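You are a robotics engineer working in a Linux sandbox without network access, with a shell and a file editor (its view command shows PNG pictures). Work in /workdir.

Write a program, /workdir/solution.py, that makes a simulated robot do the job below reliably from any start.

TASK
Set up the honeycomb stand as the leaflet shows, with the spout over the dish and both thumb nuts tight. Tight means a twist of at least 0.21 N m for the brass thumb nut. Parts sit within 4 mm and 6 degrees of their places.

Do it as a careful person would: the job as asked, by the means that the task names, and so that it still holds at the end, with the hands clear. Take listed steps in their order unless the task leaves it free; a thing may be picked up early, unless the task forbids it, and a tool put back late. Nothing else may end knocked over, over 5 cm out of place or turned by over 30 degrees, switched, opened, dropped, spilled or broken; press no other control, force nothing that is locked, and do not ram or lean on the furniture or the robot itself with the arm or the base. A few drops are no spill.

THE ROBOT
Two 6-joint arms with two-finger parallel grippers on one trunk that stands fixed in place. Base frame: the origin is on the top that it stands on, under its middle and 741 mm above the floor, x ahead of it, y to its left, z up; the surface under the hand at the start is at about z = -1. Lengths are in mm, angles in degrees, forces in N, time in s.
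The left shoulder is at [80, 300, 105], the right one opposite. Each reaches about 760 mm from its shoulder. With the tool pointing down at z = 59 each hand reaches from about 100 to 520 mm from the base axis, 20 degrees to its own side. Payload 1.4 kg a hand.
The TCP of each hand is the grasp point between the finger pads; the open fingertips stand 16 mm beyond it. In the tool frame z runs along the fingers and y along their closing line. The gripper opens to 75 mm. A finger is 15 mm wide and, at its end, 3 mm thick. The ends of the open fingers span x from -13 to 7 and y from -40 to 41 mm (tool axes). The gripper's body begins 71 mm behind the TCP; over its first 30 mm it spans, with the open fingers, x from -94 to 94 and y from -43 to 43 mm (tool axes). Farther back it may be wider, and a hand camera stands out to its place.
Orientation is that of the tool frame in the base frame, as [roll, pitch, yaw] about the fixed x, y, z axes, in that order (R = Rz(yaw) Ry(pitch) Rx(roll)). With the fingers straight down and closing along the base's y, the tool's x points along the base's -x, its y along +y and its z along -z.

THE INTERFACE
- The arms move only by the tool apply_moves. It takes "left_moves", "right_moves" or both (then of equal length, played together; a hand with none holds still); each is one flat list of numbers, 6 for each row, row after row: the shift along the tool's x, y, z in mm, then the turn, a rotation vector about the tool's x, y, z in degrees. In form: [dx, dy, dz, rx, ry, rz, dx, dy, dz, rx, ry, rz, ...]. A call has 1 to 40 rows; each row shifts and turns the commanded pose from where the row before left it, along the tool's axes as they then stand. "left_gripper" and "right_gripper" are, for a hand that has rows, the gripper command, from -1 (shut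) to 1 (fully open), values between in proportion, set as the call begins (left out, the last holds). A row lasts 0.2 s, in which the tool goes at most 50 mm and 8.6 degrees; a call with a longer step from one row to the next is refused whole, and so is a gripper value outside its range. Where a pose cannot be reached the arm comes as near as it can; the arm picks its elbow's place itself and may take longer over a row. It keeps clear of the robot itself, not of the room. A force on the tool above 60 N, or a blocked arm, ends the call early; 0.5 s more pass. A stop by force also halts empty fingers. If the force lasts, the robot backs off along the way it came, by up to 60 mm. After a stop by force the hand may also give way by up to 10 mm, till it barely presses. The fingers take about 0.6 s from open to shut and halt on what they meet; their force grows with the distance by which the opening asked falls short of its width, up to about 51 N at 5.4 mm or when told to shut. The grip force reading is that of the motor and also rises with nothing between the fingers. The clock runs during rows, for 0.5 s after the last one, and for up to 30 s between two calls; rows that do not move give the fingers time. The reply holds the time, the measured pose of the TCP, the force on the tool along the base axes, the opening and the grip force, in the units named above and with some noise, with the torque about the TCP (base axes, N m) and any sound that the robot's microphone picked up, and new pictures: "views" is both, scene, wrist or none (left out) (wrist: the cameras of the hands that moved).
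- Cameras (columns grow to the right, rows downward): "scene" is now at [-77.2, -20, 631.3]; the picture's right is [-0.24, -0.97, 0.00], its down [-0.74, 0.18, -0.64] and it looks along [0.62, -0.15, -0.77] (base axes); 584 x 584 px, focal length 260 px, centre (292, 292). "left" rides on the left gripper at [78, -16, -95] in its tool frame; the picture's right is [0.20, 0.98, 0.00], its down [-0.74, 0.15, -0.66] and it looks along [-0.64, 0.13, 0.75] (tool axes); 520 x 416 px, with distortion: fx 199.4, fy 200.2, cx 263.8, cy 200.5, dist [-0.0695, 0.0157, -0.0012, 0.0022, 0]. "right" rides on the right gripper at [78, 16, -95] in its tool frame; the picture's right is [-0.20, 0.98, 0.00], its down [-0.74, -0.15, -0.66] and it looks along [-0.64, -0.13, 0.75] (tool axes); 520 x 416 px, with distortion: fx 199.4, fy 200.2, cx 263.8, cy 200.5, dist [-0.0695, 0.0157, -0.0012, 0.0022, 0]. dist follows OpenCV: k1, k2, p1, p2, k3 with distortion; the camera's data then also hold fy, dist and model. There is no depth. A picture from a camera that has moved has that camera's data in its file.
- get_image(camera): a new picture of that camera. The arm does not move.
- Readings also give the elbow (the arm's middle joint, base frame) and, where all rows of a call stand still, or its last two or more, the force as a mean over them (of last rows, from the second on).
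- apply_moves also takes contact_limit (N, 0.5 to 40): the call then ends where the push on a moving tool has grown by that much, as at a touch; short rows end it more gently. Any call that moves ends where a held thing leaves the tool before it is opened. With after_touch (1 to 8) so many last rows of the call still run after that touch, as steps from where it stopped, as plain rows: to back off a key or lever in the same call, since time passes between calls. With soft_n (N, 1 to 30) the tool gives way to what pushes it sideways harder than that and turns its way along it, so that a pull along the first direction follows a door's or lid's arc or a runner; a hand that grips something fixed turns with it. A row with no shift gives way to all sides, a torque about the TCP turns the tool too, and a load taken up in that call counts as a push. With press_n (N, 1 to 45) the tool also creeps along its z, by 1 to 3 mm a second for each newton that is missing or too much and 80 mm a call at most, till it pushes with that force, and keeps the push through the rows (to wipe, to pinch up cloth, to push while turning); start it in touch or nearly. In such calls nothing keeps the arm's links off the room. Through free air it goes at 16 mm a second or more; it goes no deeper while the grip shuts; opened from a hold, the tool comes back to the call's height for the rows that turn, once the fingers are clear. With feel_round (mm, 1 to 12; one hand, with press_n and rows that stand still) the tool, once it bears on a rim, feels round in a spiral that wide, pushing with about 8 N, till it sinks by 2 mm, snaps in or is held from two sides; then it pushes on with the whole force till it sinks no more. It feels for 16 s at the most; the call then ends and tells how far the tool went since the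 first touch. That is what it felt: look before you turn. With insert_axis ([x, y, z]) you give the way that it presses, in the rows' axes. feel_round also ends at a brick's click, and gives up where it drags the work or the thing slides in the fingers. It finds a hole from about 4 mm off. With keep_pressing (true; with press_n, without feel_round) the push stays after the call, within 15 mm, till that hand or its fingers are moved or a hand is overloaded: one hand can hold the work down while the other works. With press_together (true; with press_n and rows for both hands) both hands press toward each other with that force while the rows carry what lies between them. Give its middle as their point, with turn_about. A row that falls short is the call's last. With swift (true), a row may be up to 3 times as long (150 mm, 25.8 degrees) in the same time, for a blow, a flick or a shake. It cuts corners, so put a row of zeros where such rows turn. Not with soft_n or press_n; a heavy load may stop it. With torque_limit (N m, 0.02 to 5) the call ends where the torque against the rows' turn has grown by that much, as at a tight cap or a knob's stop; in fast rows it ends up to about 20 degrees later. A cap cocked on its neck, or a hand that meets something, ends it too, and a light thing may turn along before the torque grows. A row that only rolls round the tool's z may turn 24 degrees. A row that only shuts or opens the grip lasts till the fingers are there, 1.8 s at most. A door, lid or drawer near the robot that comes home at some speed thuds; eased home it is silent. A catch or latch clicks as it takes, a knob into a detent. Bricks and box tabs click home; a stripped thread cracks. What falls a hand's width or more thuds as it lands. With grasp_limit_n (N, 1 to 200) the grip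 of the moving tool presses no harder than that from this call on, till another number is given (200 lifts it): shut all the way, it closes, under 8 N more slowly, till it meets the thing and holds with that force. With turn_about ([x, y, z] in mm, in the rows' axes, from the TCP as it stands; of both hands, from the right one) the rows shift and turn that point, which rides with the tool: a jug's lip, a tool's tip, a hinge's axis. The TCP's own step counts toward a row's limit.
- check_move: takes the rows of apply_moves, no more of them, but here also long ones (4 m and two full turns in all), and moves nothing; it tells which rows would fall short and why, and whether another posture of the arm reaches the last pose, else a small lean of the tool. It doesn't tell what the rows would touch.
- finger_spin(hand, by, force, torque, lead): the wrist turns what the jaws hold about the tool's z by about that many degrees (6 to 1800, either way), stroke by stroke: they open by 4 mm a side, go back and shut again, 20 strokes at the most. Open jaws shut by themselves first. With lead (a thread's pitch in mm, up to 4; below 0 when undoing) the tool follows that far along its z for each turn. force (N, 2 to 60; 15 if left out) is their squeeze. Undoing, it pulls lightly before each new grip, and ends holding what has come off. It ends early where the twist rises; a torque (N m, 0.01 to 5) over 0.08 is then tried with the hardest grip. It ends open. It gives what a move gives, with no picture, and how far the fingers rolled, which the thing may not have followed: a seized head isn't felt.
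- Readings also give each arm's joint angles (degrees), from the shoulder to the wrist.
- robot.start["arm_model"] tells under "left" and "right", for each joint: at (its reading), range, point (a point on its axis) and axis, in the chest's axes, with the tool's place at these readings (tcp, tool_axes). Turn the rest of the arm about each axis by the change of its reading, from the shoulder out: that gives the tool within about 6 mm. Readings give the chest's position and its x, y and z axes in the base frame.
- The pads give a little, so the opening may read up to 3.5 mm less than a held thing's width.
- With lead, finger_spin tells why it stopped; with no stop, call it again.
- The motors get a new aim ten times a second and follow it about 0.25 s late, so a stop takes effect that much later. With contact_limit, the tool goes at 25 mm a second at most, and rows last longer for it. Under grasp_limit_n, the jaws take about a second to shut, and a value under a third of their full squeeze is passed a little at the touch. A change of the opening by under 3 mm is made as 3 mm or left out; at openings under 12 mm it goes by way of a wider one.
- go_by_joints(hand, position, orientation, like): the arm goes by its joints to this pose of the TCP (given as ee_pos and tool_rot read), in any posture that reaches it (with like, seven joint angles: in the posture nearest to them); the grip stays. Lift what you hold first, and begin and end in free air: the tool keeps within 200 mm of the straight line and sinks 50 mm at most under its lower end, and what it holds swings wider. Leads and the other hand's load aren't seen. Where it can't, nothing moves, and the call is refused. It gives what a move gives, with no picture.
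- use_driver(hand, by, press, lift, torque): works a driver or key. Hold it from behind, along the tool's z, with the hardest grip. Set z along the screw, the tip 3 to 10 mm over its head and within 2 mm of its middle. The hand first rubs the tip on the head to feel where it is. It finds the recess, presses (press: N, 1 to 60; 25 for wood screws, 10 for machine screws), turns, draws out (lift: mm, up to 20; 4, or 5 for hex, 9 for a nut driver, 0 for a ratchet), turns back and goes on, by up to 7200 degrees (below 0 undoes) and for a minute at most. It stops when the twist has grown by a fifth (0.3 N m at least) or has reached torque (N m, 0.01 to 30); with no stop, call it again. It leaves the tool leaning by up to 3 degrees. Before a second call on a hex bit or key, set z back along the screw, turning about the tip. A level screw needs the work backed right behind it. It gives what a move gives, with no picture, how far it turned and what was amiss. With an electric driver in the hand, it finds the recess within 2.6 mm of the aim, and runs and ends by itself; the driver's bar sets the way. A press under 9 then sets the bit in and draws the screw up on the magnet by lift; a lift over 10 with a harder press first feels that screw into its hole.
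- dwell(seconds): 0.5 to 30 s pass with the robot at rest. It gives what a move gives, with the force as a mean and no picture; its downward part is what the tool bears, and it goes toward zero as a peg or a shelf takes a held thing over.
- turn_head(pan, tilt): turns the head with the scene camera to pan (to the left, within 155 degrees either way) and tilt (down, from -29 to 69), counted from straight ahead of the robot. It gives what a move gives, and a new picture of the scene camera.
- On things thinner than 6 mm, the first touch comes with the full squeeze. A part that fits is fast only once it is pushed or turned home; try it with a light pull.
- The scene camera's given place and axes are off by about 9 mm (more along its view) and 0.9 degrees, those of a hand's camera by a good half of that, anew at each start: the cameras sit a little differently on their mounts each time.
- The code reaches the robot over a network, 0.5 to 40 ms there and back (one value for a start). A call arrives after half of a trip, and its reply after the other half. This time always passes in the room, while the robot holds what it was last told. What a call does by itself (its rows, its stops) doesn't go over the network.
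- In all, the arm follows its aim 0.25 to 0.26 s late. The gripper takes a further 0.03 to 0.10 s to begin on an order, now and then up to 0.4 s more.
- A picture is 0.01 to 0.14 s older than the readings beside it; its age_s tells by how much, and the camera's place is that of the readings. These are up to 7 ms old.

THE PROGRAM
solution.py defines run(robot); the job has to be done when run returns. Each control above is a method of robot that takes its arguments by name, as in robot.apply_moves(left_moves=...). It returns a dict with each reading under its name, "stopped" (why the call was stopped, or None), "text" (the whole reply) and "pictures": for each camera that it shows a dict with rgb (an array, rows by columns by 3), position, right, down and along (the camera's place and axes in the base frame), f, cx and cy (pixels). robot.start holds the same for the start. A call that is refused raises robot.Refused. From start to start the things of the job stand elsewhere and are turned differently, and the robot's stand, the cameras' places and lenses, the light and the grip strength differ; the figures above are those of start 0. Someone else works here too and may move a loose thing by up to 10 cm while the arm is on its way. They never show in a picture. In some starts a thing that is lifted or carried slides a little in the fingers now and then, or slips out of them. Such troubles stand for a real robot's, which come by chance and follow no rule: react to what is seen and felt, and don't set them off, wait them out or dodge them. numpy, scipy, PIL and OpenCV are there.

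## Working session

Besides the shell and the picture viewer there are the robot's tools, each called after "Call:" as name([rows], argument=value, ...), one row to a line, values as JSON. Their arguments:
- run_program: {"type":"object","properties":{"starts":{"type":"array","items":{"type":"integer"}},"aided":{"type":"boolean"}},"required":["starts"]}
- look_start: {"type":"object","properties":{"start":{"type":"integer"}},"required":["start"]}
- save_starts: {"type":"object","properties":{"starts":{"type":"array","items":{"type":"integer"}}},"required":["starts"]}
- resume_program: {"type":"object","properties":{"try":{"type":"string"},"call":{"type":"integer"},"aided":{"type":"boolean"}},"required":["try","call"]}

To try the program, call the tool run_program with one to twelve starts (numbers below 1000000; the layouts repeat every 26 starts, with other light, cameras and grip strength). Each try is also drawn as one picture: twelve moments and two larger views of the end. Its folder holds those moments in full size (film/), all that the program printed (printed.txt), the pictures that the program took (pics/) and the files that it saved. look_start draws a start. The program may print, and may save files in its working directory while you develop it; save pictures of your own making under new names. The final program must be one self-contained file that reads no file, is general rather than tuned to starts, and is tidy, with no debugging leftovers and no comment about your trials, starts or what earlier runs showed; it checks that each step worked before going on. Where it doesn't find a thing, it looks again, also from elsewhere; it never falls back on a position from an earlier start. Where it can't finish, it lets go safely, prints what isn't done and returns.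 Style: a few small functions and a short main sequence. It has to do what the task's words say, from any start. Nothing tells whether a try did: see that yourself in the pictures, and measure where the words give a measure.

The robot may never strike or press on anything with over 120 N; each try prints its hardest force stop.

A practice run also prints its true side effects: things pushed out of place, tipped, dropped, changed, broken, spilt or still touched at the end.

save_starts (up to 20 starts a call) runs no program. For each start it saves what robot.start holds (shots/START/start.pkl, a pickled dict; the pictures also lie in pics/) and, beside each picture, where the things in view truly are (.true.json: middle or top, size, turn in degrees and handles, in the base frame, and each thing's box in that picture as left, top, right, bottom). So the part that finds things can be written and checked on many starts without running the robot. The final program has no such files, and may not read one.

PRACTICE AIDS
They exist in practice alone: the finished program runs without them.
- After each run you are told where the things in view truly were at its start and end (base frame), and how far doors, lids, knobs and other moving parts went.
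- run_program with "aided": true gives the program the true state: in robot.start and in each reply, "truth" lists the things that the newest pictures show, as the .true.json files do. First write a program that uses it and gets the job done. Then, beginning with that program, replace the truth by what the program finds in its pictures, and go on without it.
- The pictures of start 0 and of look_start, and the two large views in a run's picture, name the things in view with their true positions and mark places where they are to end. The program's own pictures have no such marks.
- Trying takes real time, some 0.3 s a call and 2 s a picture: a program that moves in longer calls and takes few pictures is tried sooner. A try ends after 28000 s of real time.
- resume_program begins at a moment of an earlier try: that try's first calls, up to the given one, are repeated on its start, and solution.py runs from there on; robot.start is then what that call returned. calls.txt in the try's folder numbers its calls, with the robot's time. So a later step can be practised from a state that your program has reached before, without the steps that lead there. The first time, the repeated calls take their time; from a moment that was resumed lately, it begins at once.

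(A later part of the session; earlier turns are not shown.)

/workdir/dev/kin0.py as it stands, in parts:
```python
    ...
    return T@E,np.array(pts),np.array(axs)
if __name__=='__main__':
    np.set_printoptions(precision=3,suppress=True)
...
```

```bash
cd /workdir; ls runs/004_start9 runs/004_start9/film; ls runs/004_start9/pics | head -8; head -85 runs/004_start9/printed.txt | cut -c1-260
```

```text
runs/004_start9:
calls.txt
film
film.png
log.pkl
pics
printed.txt
solution.py

runs/004_start9/film:
00_0s.png
01_10s.png
02_15s.png
03_27s.png
04_32s.png
05_43s.png
06_49s.png
07_62s.png
08_67s.png
09_79s.png
10_86s.png
11_89s.png
000_left.json
000_left.png
000_right.json
000_right.png
000_scene.json
000_scene.png
033_right.json
033_right.png
/workdir/runs/004_start9 ['.link', 'solution.py', 'printed.txt', 'pics'] 2
right t 0.8 pos [ 397.1 -296.3  123.5] err [0.  0.2 0. ] dq [ 0.12  0.02  0.01  0.07 -0.02  0.02] F [-0.1, -0.4, -0.1] [-0.04, -0.01, 0.03] 75.0
right t 1.5 pos [ 397.1 -296.3  123.5] err [0.  0.2 0. ] dq [ 0.12  0.02  0.01  0.07 -0.02  0.02] F [0.1, -0.9, -0.4] [0.0, -0.03, -0.03] 75.0
right t 2.2 pos [ 397.1 -296.3  123.5] err [0.  0.2 0. ] dq [ 0.12  0.02  0.01  0.07 -0.02  0.02] F [-0.1, 0.3, -0.1] [0.02, 0.02, 0.02] 75.0
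time_s: 2.2
left_ee_pos: [397.6, 296.1, 122.4]
left_tool_rot: [-179.7, -1.4, 179.9]
left_force: [0.5, -0.2, -0.4]
left_mean force: [-0.11, -0.01, -0.12]
left_wrist_torque: [-0.01, 0.0, 0.01]
left_gripper_width: 75.0
left_grip_force: 0.0
left_joint angles: [0.5, 26.0, 0.0, 73.4, 82.0, 89.7, 0.4]
left_elbow: [195.9, 299.0, 342.1]
right_ee_pos: [397.1, -296.3, 123.5]
right_tool_rot: [179.7, -2.1, -180.0]
right_force: [-0.1, 0.3, -0.1]
right_mean force: [0.19, -0.09, -0.07]
right_wrist_torque: [0.02, 0.02, 0.02]
right_gripper_width: 75.0
right_grip_force: 0.0
right_joint angles: [0.5, 26.7, 0.0, 72.3, 83.2, 89.7, 0.5]
right_elbow: [198.1, -299.0, 341.0]
right joints allow a turn about the tool's z of: [120.0, -120.0]
chest position: [0.1, 0.2, 105.1]
chest axes: [[1.0, 0.0, 0.0], [0.0, 1.0, 0.0], [0.0, 0.0, 1.0]]
head pan, tilt: [4.1, 59.3]
dict_keys(['stopped', 'text', 'time_s', 'left_ee_pos', 'left_tool_rot', 'left_force', 'left_mean force', 'left_wrist_torque', 'left_gripper_width', 'left_grip_force', 'left_joint angles', 'left_elbow', 'right_ee_pos', 'right_tool_rot', 'right_force', 'right_me
right t 3.0 pos [ 396.3 -296.   124.5] err [-0.8  0.5 -1. ] dq [ 0.12 -0.02  0.33 -0.11 -0.02  0.02] F [-0.3, 0.0, -0.2] [0.01, -0.01, 0.03] 75.0
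right t 3.7 pos [ 397.1 -296.4  126.6] err [ 0.   0.1 -0.9] dq [ 0.02 -0.07  0.26 -0.19 -0.02  0.02] F [-0.8, -0.3, -0.3] [0.0, -0.01, 0.02] 75.0
right t 4.4 pos [ 396.5 -296.2  128.7] err [-0.6  0.3 -0.8] dq [ 0.02 -0.12  0.39 -0.17 -0.02  0.02] F [-0.3, -0.3, -1.6] [0.03, 0.0, 0.01] 75.0
right t 5.1 pos [ 395.7 -296.1  131.4] err [-1.4  0.4 -0.1] dq [ 0.02 -0.18  0.34  0.05 -0.02  0.02] F [-1.2, -0.7, -0.7] [-0.01, -0.03, -0.03] 75.0
right t 5.9 pos [ 396.3 -296.1  133.3] err [-0.8  0.4 -0.2] dq [ 0.02 -0.25  0.39 -0.14 -0.02  0.02] F [-0.2, -0.5, -1.0] [0.01, -0.02, 0.01] 75.0
right t 6.6 pos [ 396.6 -295.8  135.7] err [-0.5  0.7  0.2] dq [ 0.12 -0.21  0.35 -0.13 -0.02  0.02] F [1.9, -0.7, 0.1] [0.03, -0.04, -0.02] 75.0
right t 7.3 pos [ 396.8 -296.4  135. ] err [-0.3  0.1  1.5] dq [ 0.02 -0.25 -0.01  0.06 -0.02  0.02] F [4.0, 0.7, 0.8] [0.0, 0.02, 0.02] 75.0
right t 8.0 pos [ 396.9 -296.5  132.6] err [-0.2  0.   1.1] dq [ 0.02 -0.08 -0.06  0.15 -0.02  0.02] F [0.3, -0.2, 0.0] [-0.01, 0.0, 0.0] 75.0
right t 8.8 pos [ 396.7 -295.4  130.9] err [-0.4  1.1  1.4] dq [ 0.12 -0.02 -0.21  0.33 -0.02  0.02] F [-2.0, -0.9, -1.5] [0.0, -0.02, 0.04] 75.0
right t 9.5 pos [ 396.8 -296.4  129.1] err [-0.3  0.1  1.6] dq [ 0.02 -0.07 -0.34  0.41 -0.02  0.02] F [0.6, 0.7, 0.3] [-0.01, 0.01, 0.03] 75.0
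right t 10.2 pos [ 397.  -296.1  126.1] err [-0.1  0.4  0.6] dq [ 0.02 -0.02 -0.17  0.19 -0.02  0.02] F [0.5, 0.5, 1.6] [0.02, -0.02, 0.02] 75.0
right t 11.0 pos [ 396.9 -296.8  124.2] err [-0.2 -0.3  0.7] dq [ 0.02  0.02 -0.19  0.17 -0.02  0.02] F [1.3, 0.2, 1.5] [0.01, 0.05, -0.01] 75.0
right t 11.7 pos [ 396.8 -295.1  123.5] err [-0.3 -0.6  0. ] dq [-0.07  0.02  0.01  0.07 -0.03 -0.17] F [1.7, -0.1, 0.9] [0.0, 0.0, 0.02] 75.0
right t 12.4 pos [ 396.8 -294.   123.3] err [-0.3 -1.5 -0.2] dq [-0.17  0.01  0.02  0.07 -0.04 -0.27] F [0.8, -0.9, 0.9] [0.0, 0.04, 0.0] 75.0
right t 13.1 pos [ 396.6 -291.5  123.5] err [-0.5 -1.   0. ] dq [-0.16  0.    0.04  0.07 -0.05 -0.26] F [0.5, -0.9, 0.3] [0.0, -0.02, 0.03] 75.0
right t 13.9 pos [ 396.7 -289.7  123.3] err [-0.4 -1.2 -0.2] dq [-0.16 -0.01 -0.05  0.06 -0.06 -0.26] F [-0.2, 0.6, -0.3] [-0.02, 0.03, 0.02] 75.0
right t 14.6 pos [ 396.7 -287.2  123.5] err [-0.4 -0.7  0. ] dq [-0.06 -0.02 -0.02  0.06 -0.07 -0.25] F [-0.9, 0.0, 0.1] [-0.01, 0.02, 0.01] 75.0
right t 15.3 pos [ 396.6 -285.5  123.4] err [-0.5 -1.  -0.1] dq [-0.15 -0.04  0.    0.05 -0.08 -0.25] F [0.3, 0.0, -0.1] [-0.01, 0.0, 0.03] 75.0
right t 16.1 pos [ 396.7 -286.8  123.4] err [-0.4 -0.3 -0.1] dq [-0.06 -0.02  0.08  0.06 -0.07 -0.05] F [0.6, -0.2, 0.2] [0.02, 0.01, 0.0] 75.0
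right t 16.8 pos [ 396.6 -287.7  123.5] err [-0.5  0.8  0. ] dq [ 0.14 -0.01  0.05  0.06 -0.06  0.24] F [2.3, -0.3, 0.0] [0.03, -0.01, -0.04] 75.0
right t 17.5 pos [ 396.8 -289.6  123.3] err [-0.3  0.9 -0.2] dq [ 0.14  0.    0.04  0.07 -0.05  0.24] F [0.5, 0.3, -0.5] [-0.02, 0.01, 0.0] 75.0
right t 18.2 pos [ 396.9 -291.3  123.2] err [-0.2  1.2 -0.3] dq [ 0.13  0.01  0.02  0.07 -0.04  0.23] F [0.7, 0.2, -0.3] [-0.01, 0.03, -0.05] 75.0
right t 19.0 pos [ 397.  -292.9  123.2] err [-0.1  1.6 -0.3] dq [ 0.33  0.02  0.01  0.07 -0.03  0.33] F [0.0, 0.8, 0.1] [0.0, 0.0, -0.03] 75.0
right t 19.7 pos [ 396.8 -294.8  123.3] err [-0.3  1.7 -0.2] dq [ 0.22  0.02  0.01  0.07 -0.02  0.32] F [-0.5, 0.4, 0.3] [-0.03, 0.01, -0.02] 75.0
right t 21.0 pos [ 429.3 -250.2   89.2] err [-0.7 -0.2 -0.8] dq [-0.1   0.41 -0.3   0.49  0.1   0.1 ] F [-1.6, -1.2, 0.3] [0.0, 0.01, 0.05] 75.0
taken
dict_keys(['stopped', 'text', 'taken', 'truth', 'pictures', 'tag', 'cmd'])
right t 22.2 pos [ 478.2 -250.5   69.2] err [-1.8 -0.5 -0.8] dq [-0.09 -0.46  0.87 -0.3   0.1  -0.2 ] F [-0.5, -0.7, -0.7] [0.02, 0.01, -0.05] 75.0
right t 23.3 pos [ 510.6 -248.5   61.6] err [0.6 1.5 1.6] dq [ 0.16  0.   -0.3   0.1   0.1  -0.1 ] F [1.3, 1.7, 0.4] [0.03, 0.03, -0.03] 75.0
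right t 24.7 pos [ 500.5 -328.7   52.7] err [ 0.5  1.3 -2.3] dq [ 0.2   0.42 -0.16  0.04 -0.1   0.2 ] F [0.9, 0.3, 0.6] [-0.01, 0.03, -0.01] 75.0
right t 27.2 pos [ 461.8 -201.7   59.2] err [-0.2 -1.7 -0.8] dq [-0.18  0.04  0.22 -0.12 -0.09 -0.2 ] F [0.2, -1.3, 0.6] [0.01, -0.05, 0.0] 75.0
right t 32.2 pos [ 461.8 -299.1   58.7] err [-0.2  0.9 -1.3] dq [ 0.11  0.21 -0.02 -0.05  0.13  0.6 ] F [0.1, 0.7, 0.5] [-0.02, 0.01, 0.01] 75.0
right t 35.4 pos [ 440.3 -250.6   69.5] err [ 0.3 -0.6 -0.5] dq [ 0.    0.23 -0.22  0.09 -0.1  -0.1 ] F [0.9, 0.0, 0.7] [-0.01, 0.07, 0.01] 75.0
right t 37.5 pos [ 399.2 -191.1   41.6] err [-0.8 -1.1  1.6] dq [-0.13 -0.33  0.09  0.24 -0.   -0.1 ] F [-1.9, -0.2, 0.9] [0.02, -0.01, 0.0] 75.0
right t 39.5 pos [ 400.8 -189.2   69.6] err [ 0.8  0.8 -0.4] dq [ 0.07  0.36 -0.43  0.26 -0.    0.1 ] F [0.0, -0.1, 0.1] [0.01, -0.04, 0.05] 75.0
right t 41.5 pos [ 238.3 -240.5   56.7] err [-1.7 -0.5 -3.3] dq [ 0.17  0.1   0.71 -0.61 -0.2   0.3 ] F [0.4, -0.3, -0.6] [-0.02, 0.03, -0.01] 75.0
right t 43.2 pos [ 218.4 -132.4   50.7] err [-1.6 -2.4  0.7] dq [-0.14 -0.33  0.32  0.41 -0.    0.  ] F [0.0, -1.3, -0.3] [-0.01, 0.04, 0.02] 75.0
right t 45.0 pos [168.9 -29.7  91.5] err [-1.1  0.3  1.5] dq [ 0.17 -0.19 -0.13  0.22 -0.    0.3 ] F [-0.9, -1.3, 0.2] [0.03, 0.0, -0.01] 75.0
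right t 47.3 pos [ 300.9 -198.   150.5] err [0.9 2.  0.5] dq [ 0.38  0.13 -0.31 -0.12 -0.2   0.3 ] F [-0.2, 0.2, -0.2] [0.0, -0.01, -0.02] 75.0
right t 49.5 pos [397.2 -52.   81.9] err [-2.8 -2.   1.9] dq [-0.03 -0.7   0.61  0.29 -0.1   0.2 ] F [-0.8, 0.7, 0.8] [-0.02, 0.02, -0.02] 75.0
right t 51.0 pos [360.9  49.7  91.3] err [ 0.9 -0.3  1.3] dq [-0.1   0.03 -0.35  0.23 -0.1   0.1 ] F [-0.7, -0.7, -0.5] [0.02, 0.05, -0.03] 75.0
right t 53.6 pos [518.9 -96.9 195.4] err [-1.1  3.1 -4.6] dq [ 0.4   1.25 -1.34  1.19 -0.3   0.3 ] F [-2.6, -1.5, -1.1] [-0.01, -0.01, -0.03] 75.0
right t 55.1 pos [560.8 -79.5 267. ] err [ 0.8  0.5 -3. ] dq [ 0.05  0.57 -0.54  0.56 -0.3   0.4 ] F [-2.9, -0.5, -2.4] [0.0, -0.05, -0.06] 75.0
right t 56.3 pos [596.8 -68.8 302.2] err [-3.2  1.2  2.2] dq [ 0.23 -0.59  0.36  0.13 -0.1   0.2 ] F [-1.3, -0.4, -0.3] [0.01, -0.01, -0.04] 75.0
right t 57.9 pos [588.9  28.7 301.6] err [-1.1 -1.3  1.6] dq [-0.11 -0.43  0.17  0.26  0.1   0.3 ] F [0.8, -1.4, -0.5] [-0.03, -0.02, 0.0] 75.0
right t 60.0 pos [541.5 -67.6 157.6] err [ 1.5  2.4 -2.4] dq [ 0.2   0.52 -0.19 -0.44 -0.2   0.1 ] F [1.3, 1.1, 0.0] [-0.03, -0.07, -0.04] 75.0
right t 61.8 pos [549.7  49.  220.2] err [-0.3 -1.   0.2] dq [-0.04  0.03 -0.34  0.61 -0.1   0.2 ] F [-1.4, -1.5, -0.6] [0.0, 0.0, 0.0] 75.0
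right t 65.5 pos [ 400.6 -299.8  249.6] err [ 0.6  0.2 -0.4] dq [ 0.1  -0.16  0.36 -0.5  -0.2   0.2 ] F [1.0, 0.4, 0.6] [-0.04, -0.02, -0.07] 75.0
left t 67.5 pos [381.7 280.3 279.1] err [ 1.7  0.3 -0.9] dq [ 0.08  0.59 -0.51  0.31 -0.1  -0.1 ] F [0.7, -0.6, 0.3] [0.02, 0.04, -0.03] 75.0
left t 70.2 pos [598.9 151.6 301.4] err [-1.1  1.6  1.4] dq [ 0.12 -0.39  0.38 -0.09 -0.1  -0.1 ] F [-0.2, -0.2, -0.3] [0.01, 0.01, 0.03] 75.0
left t 71.6 pos [573.5 140.8 228.6] err [ 3.5  0.8 -1.4] dq [ 0.32  0.69 -0.48 -0.21 -0.3  -0.1 ] F [2.6, -0.4, 1.9] [-0.01, 0.05, 0.0] 75.0
left t 73.0 pos [541.8 130.5 171.3] err [1.8 0.5 1.3] dq [ 0.1  -0.02  0.1  -0.58  0.   -0.  ] F [-2.9, 1.7, -1.8] [-0.02, -0.02, -0.01] 75.0
left t 74.9 pos [520.4 297.9 172.1] err [ 0.4 -2.1  2.1] dq [-0.3  -0.39  0.31 -0.42  0.1   0.  ] F [2.4, -1.1, 0.6] [-0.01, 0.0, -0.01] 75.0
left t 76.3 pos [539.7 218.5 151.4] err [-0.3 -1.5  1.4] dq [-0.14 -0.29  0.29 -0.2  -0.1  -0.3 ] F [-2.6, 0.5, -1.3] [0.02, -0.02, 0.03] 75.0
left t 78.6 pos [402.2 278.8 280.1] err [ 2.2 -1.2  0.1] dq [-0.13  0.31 -0.23 -0.28 -0.1  -0.2 ] F [1.0, -0.6, 0.9] [-0.03, -0.01, 0.01] 75.0
left t 80.8 pos [429.1 459.5 280.6] err [-0.9 -0.5  0.6] dq [-0.09 -0.28  0.22 -0.05 -0.    0.2 ] F [-0.6, -1.2, -1.0] [0.02, -0.01, 0.0] 75.0
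left t 83.3 pos [299.1 279.3 288.3] err [-0.9 -0.7 -1.7] dq [-0.14 -0.44  0.79 -0.35  0.   -0.1 ] F [0.0, 0.6, -2.2] [-0.04, -0.06, 0.02] 75.0
```

View /workdir/runs/004_start9/film.png

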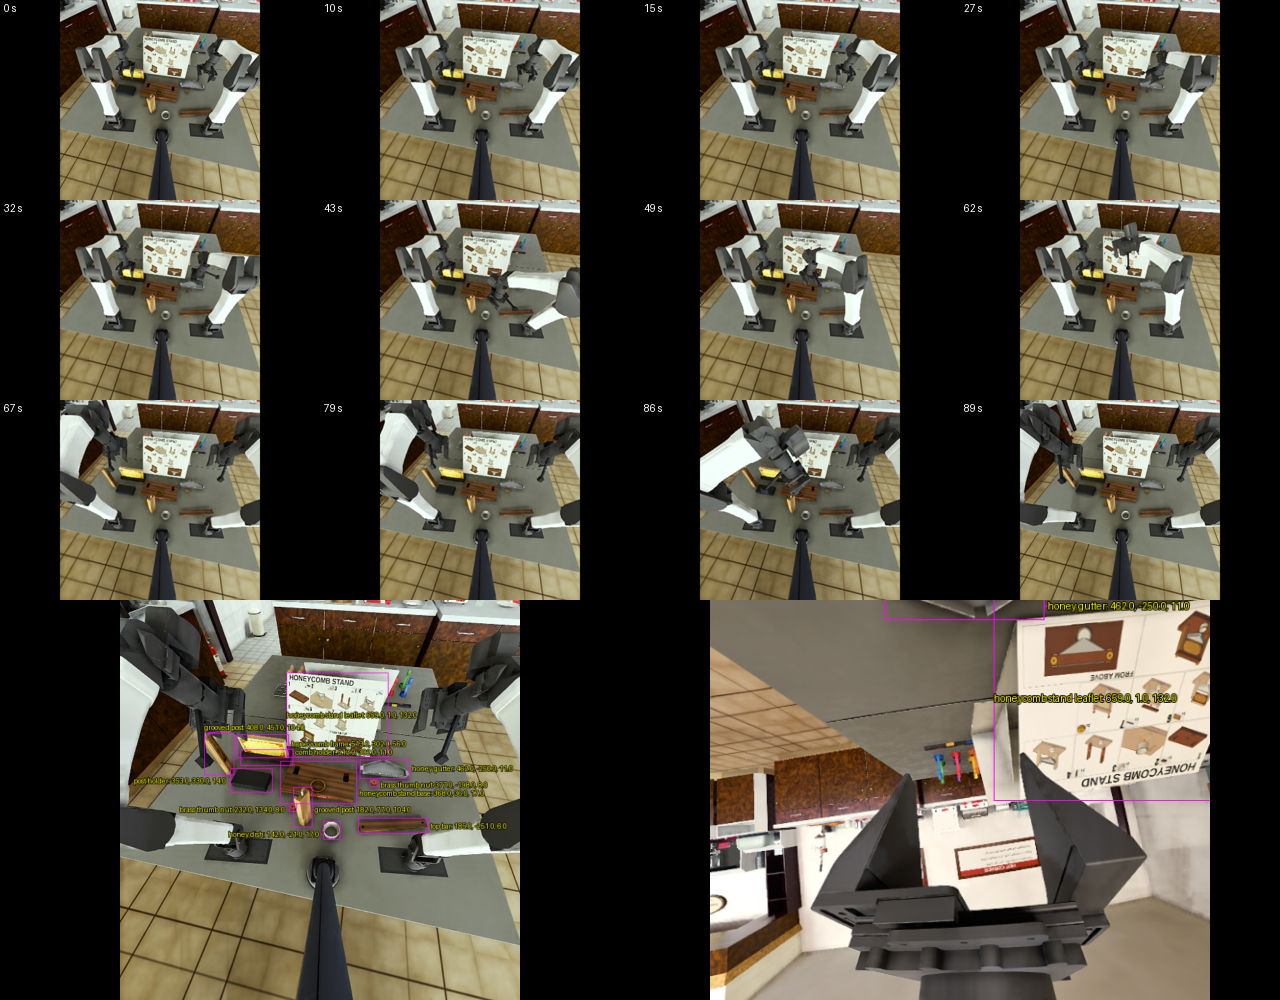

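```bash
cd /workdir; cat > dev/mont.py <<'E'
import sys, pickle, numpy as np, cv2
def montage(ims, cols, out='tmp/a.png', scale=1, labels=None):
    ims=[cv2.resize(i,None,fx=scale,fy=scale,interpolation=cv2.INTER_CUBIC if scale>1 else cv2.INTER_AREA) for i in ims]
    h=max(i.shape[0] for i in ims); w=max(i.shape[1] for i in ims)
    W=np.zeros((h*((len(ims)+cols-1)//cols),w*cols,3),np.uint8)
    for k,i in enumerate(ims):
        y,x=(k//cols)*h,(k%cols)*w
        W[y:y+i.shape[0],x:x+i.shape[1]]=i
        if labels: cv2.putText(W,str(labels[k]),(x+4,y+16),0,0.55,(0,255,255),1,cv2.LINE_AA)
    cv2.imwrite(out,W[...,::-1])
if __name__=='__main__':
    L=pickle.load(open(sys.argv[1]+'/log.pkl','rb'))
    idx=[int(x) for x in sys.argv[2].split(',')]
    ims=[np.ascontiguousarray(list(L[i]['pictures'].values())[0]['rgb'][::-1,::-1]) for i in idx]
    crop=int(sys.argv[5]) if len(sys.argv)>5 else 0
    montage([i[crop:] for i in ims],int(sys.argv[3]),scale=float(sys.argv[4]),labels=idx,out=sys.argv[6] if len(sys.argv)>6 else 'tmp/a.png')
E
python3 dev/mont.py runs/004_start9 17,18,19,20,21,25 2 1.8 110
```

```text
(no output)
```

View /workdir/tmp/a.png

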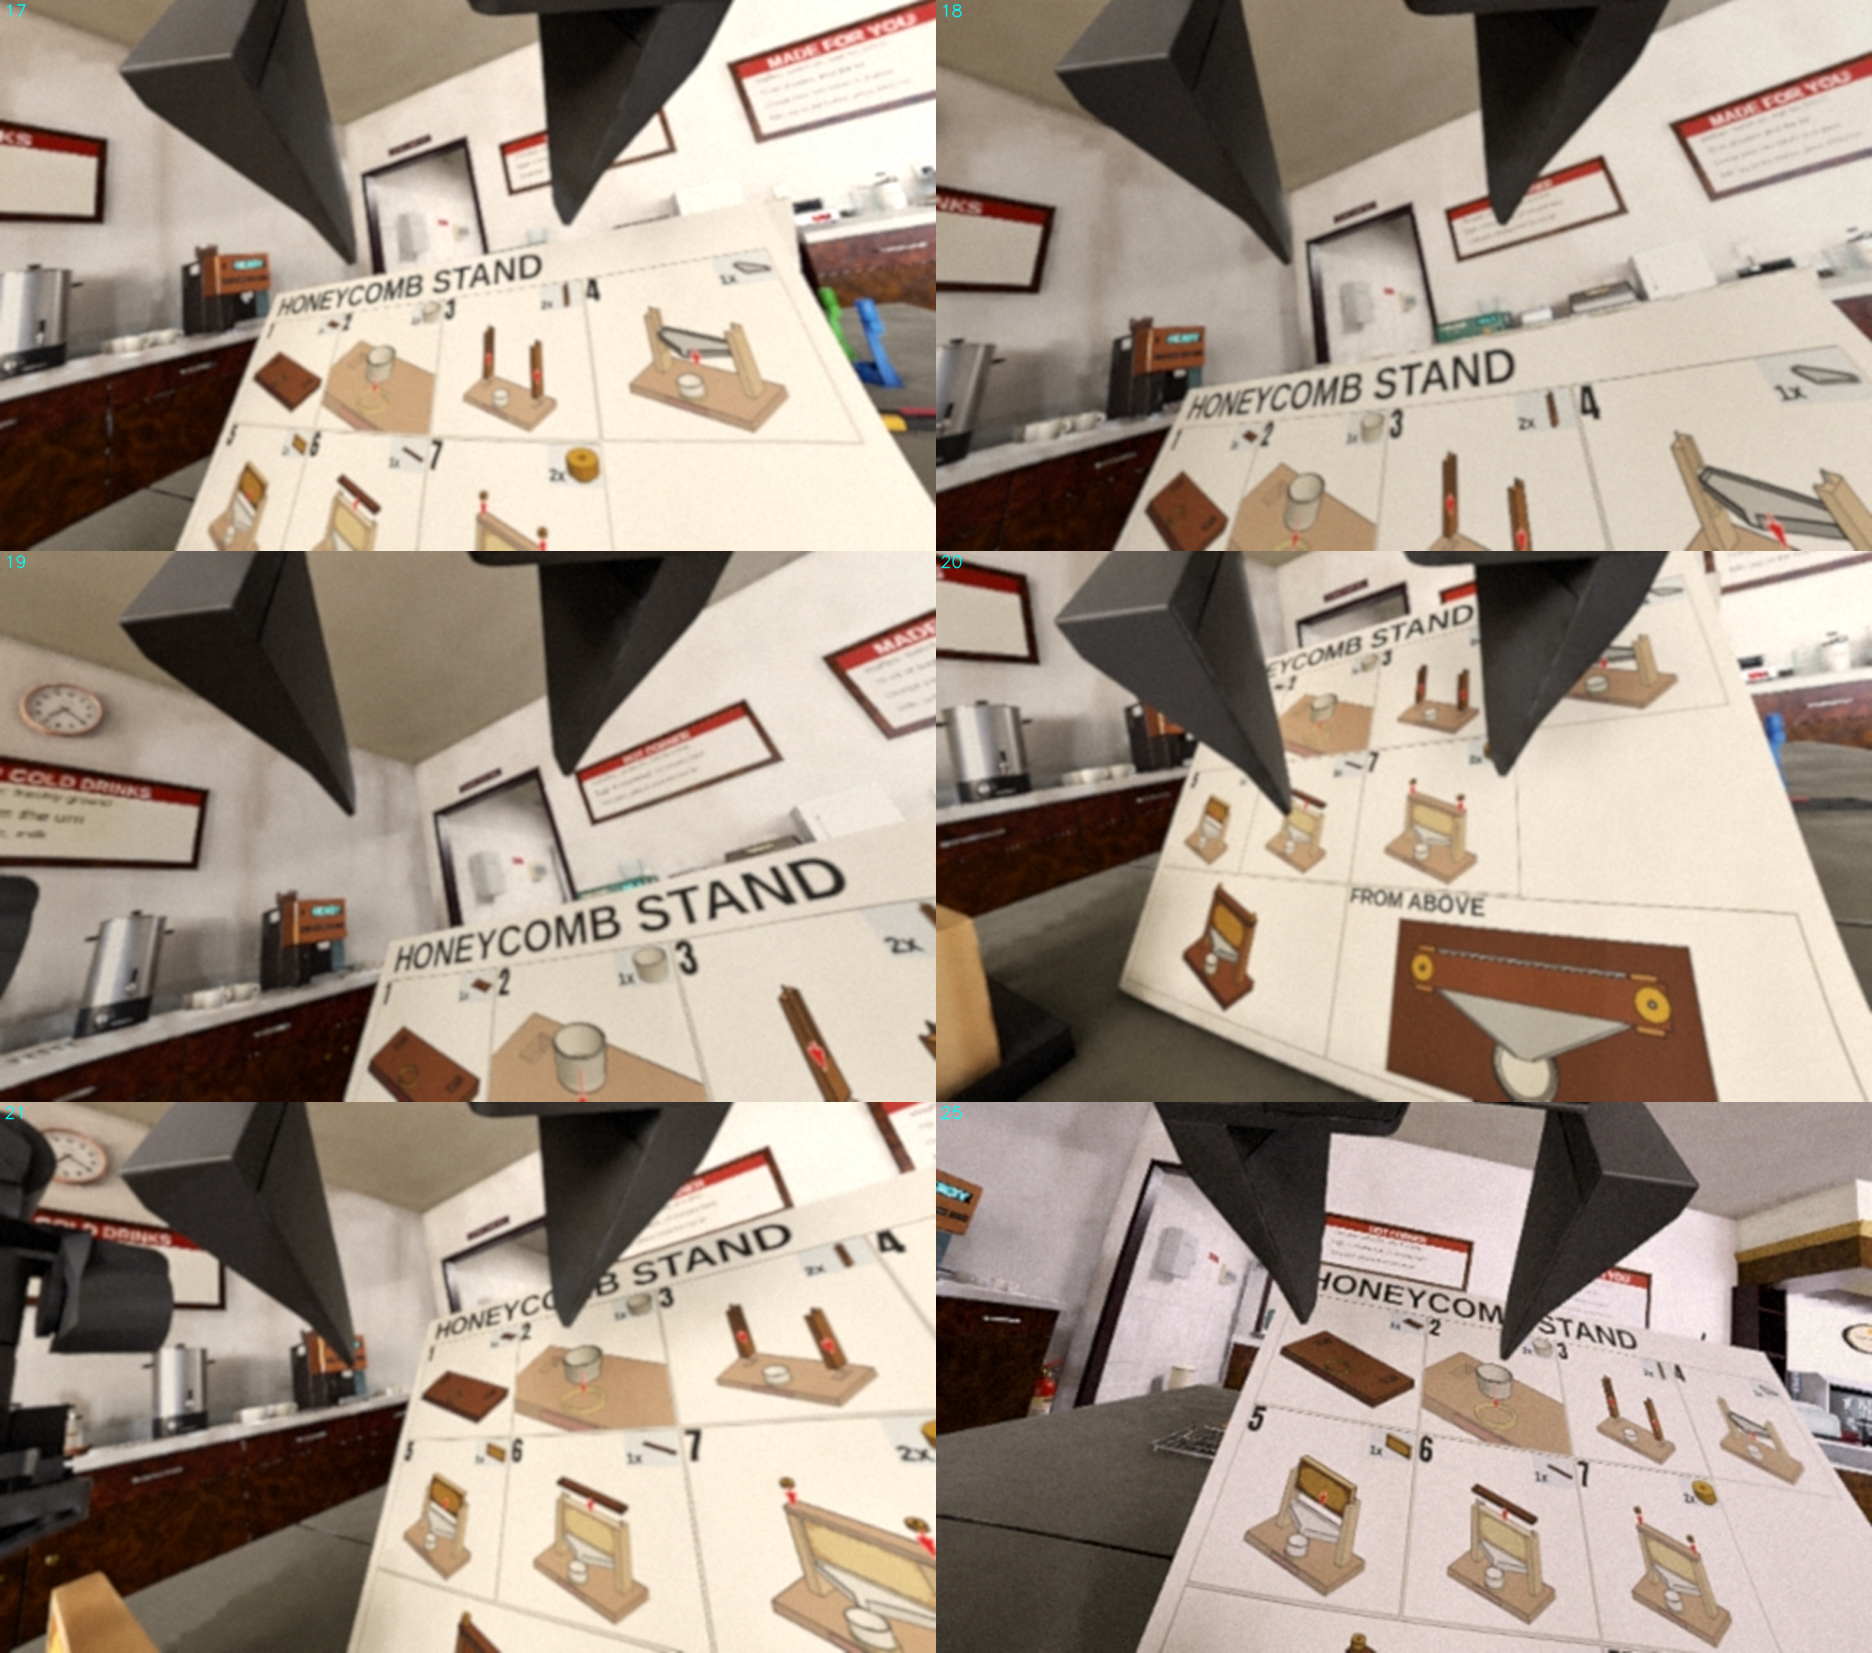

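```bash
cd /workdir; python3 dev/mont.py runs/004_start9 2,3,4,5,7,8,9,11,12 3 1.25 60; python3 dev/mont.py runs/004_start9 14,15,23,27,28,30,31,32,13 3 1.25 60 tmp/b.png
```

```text
(no output)
```

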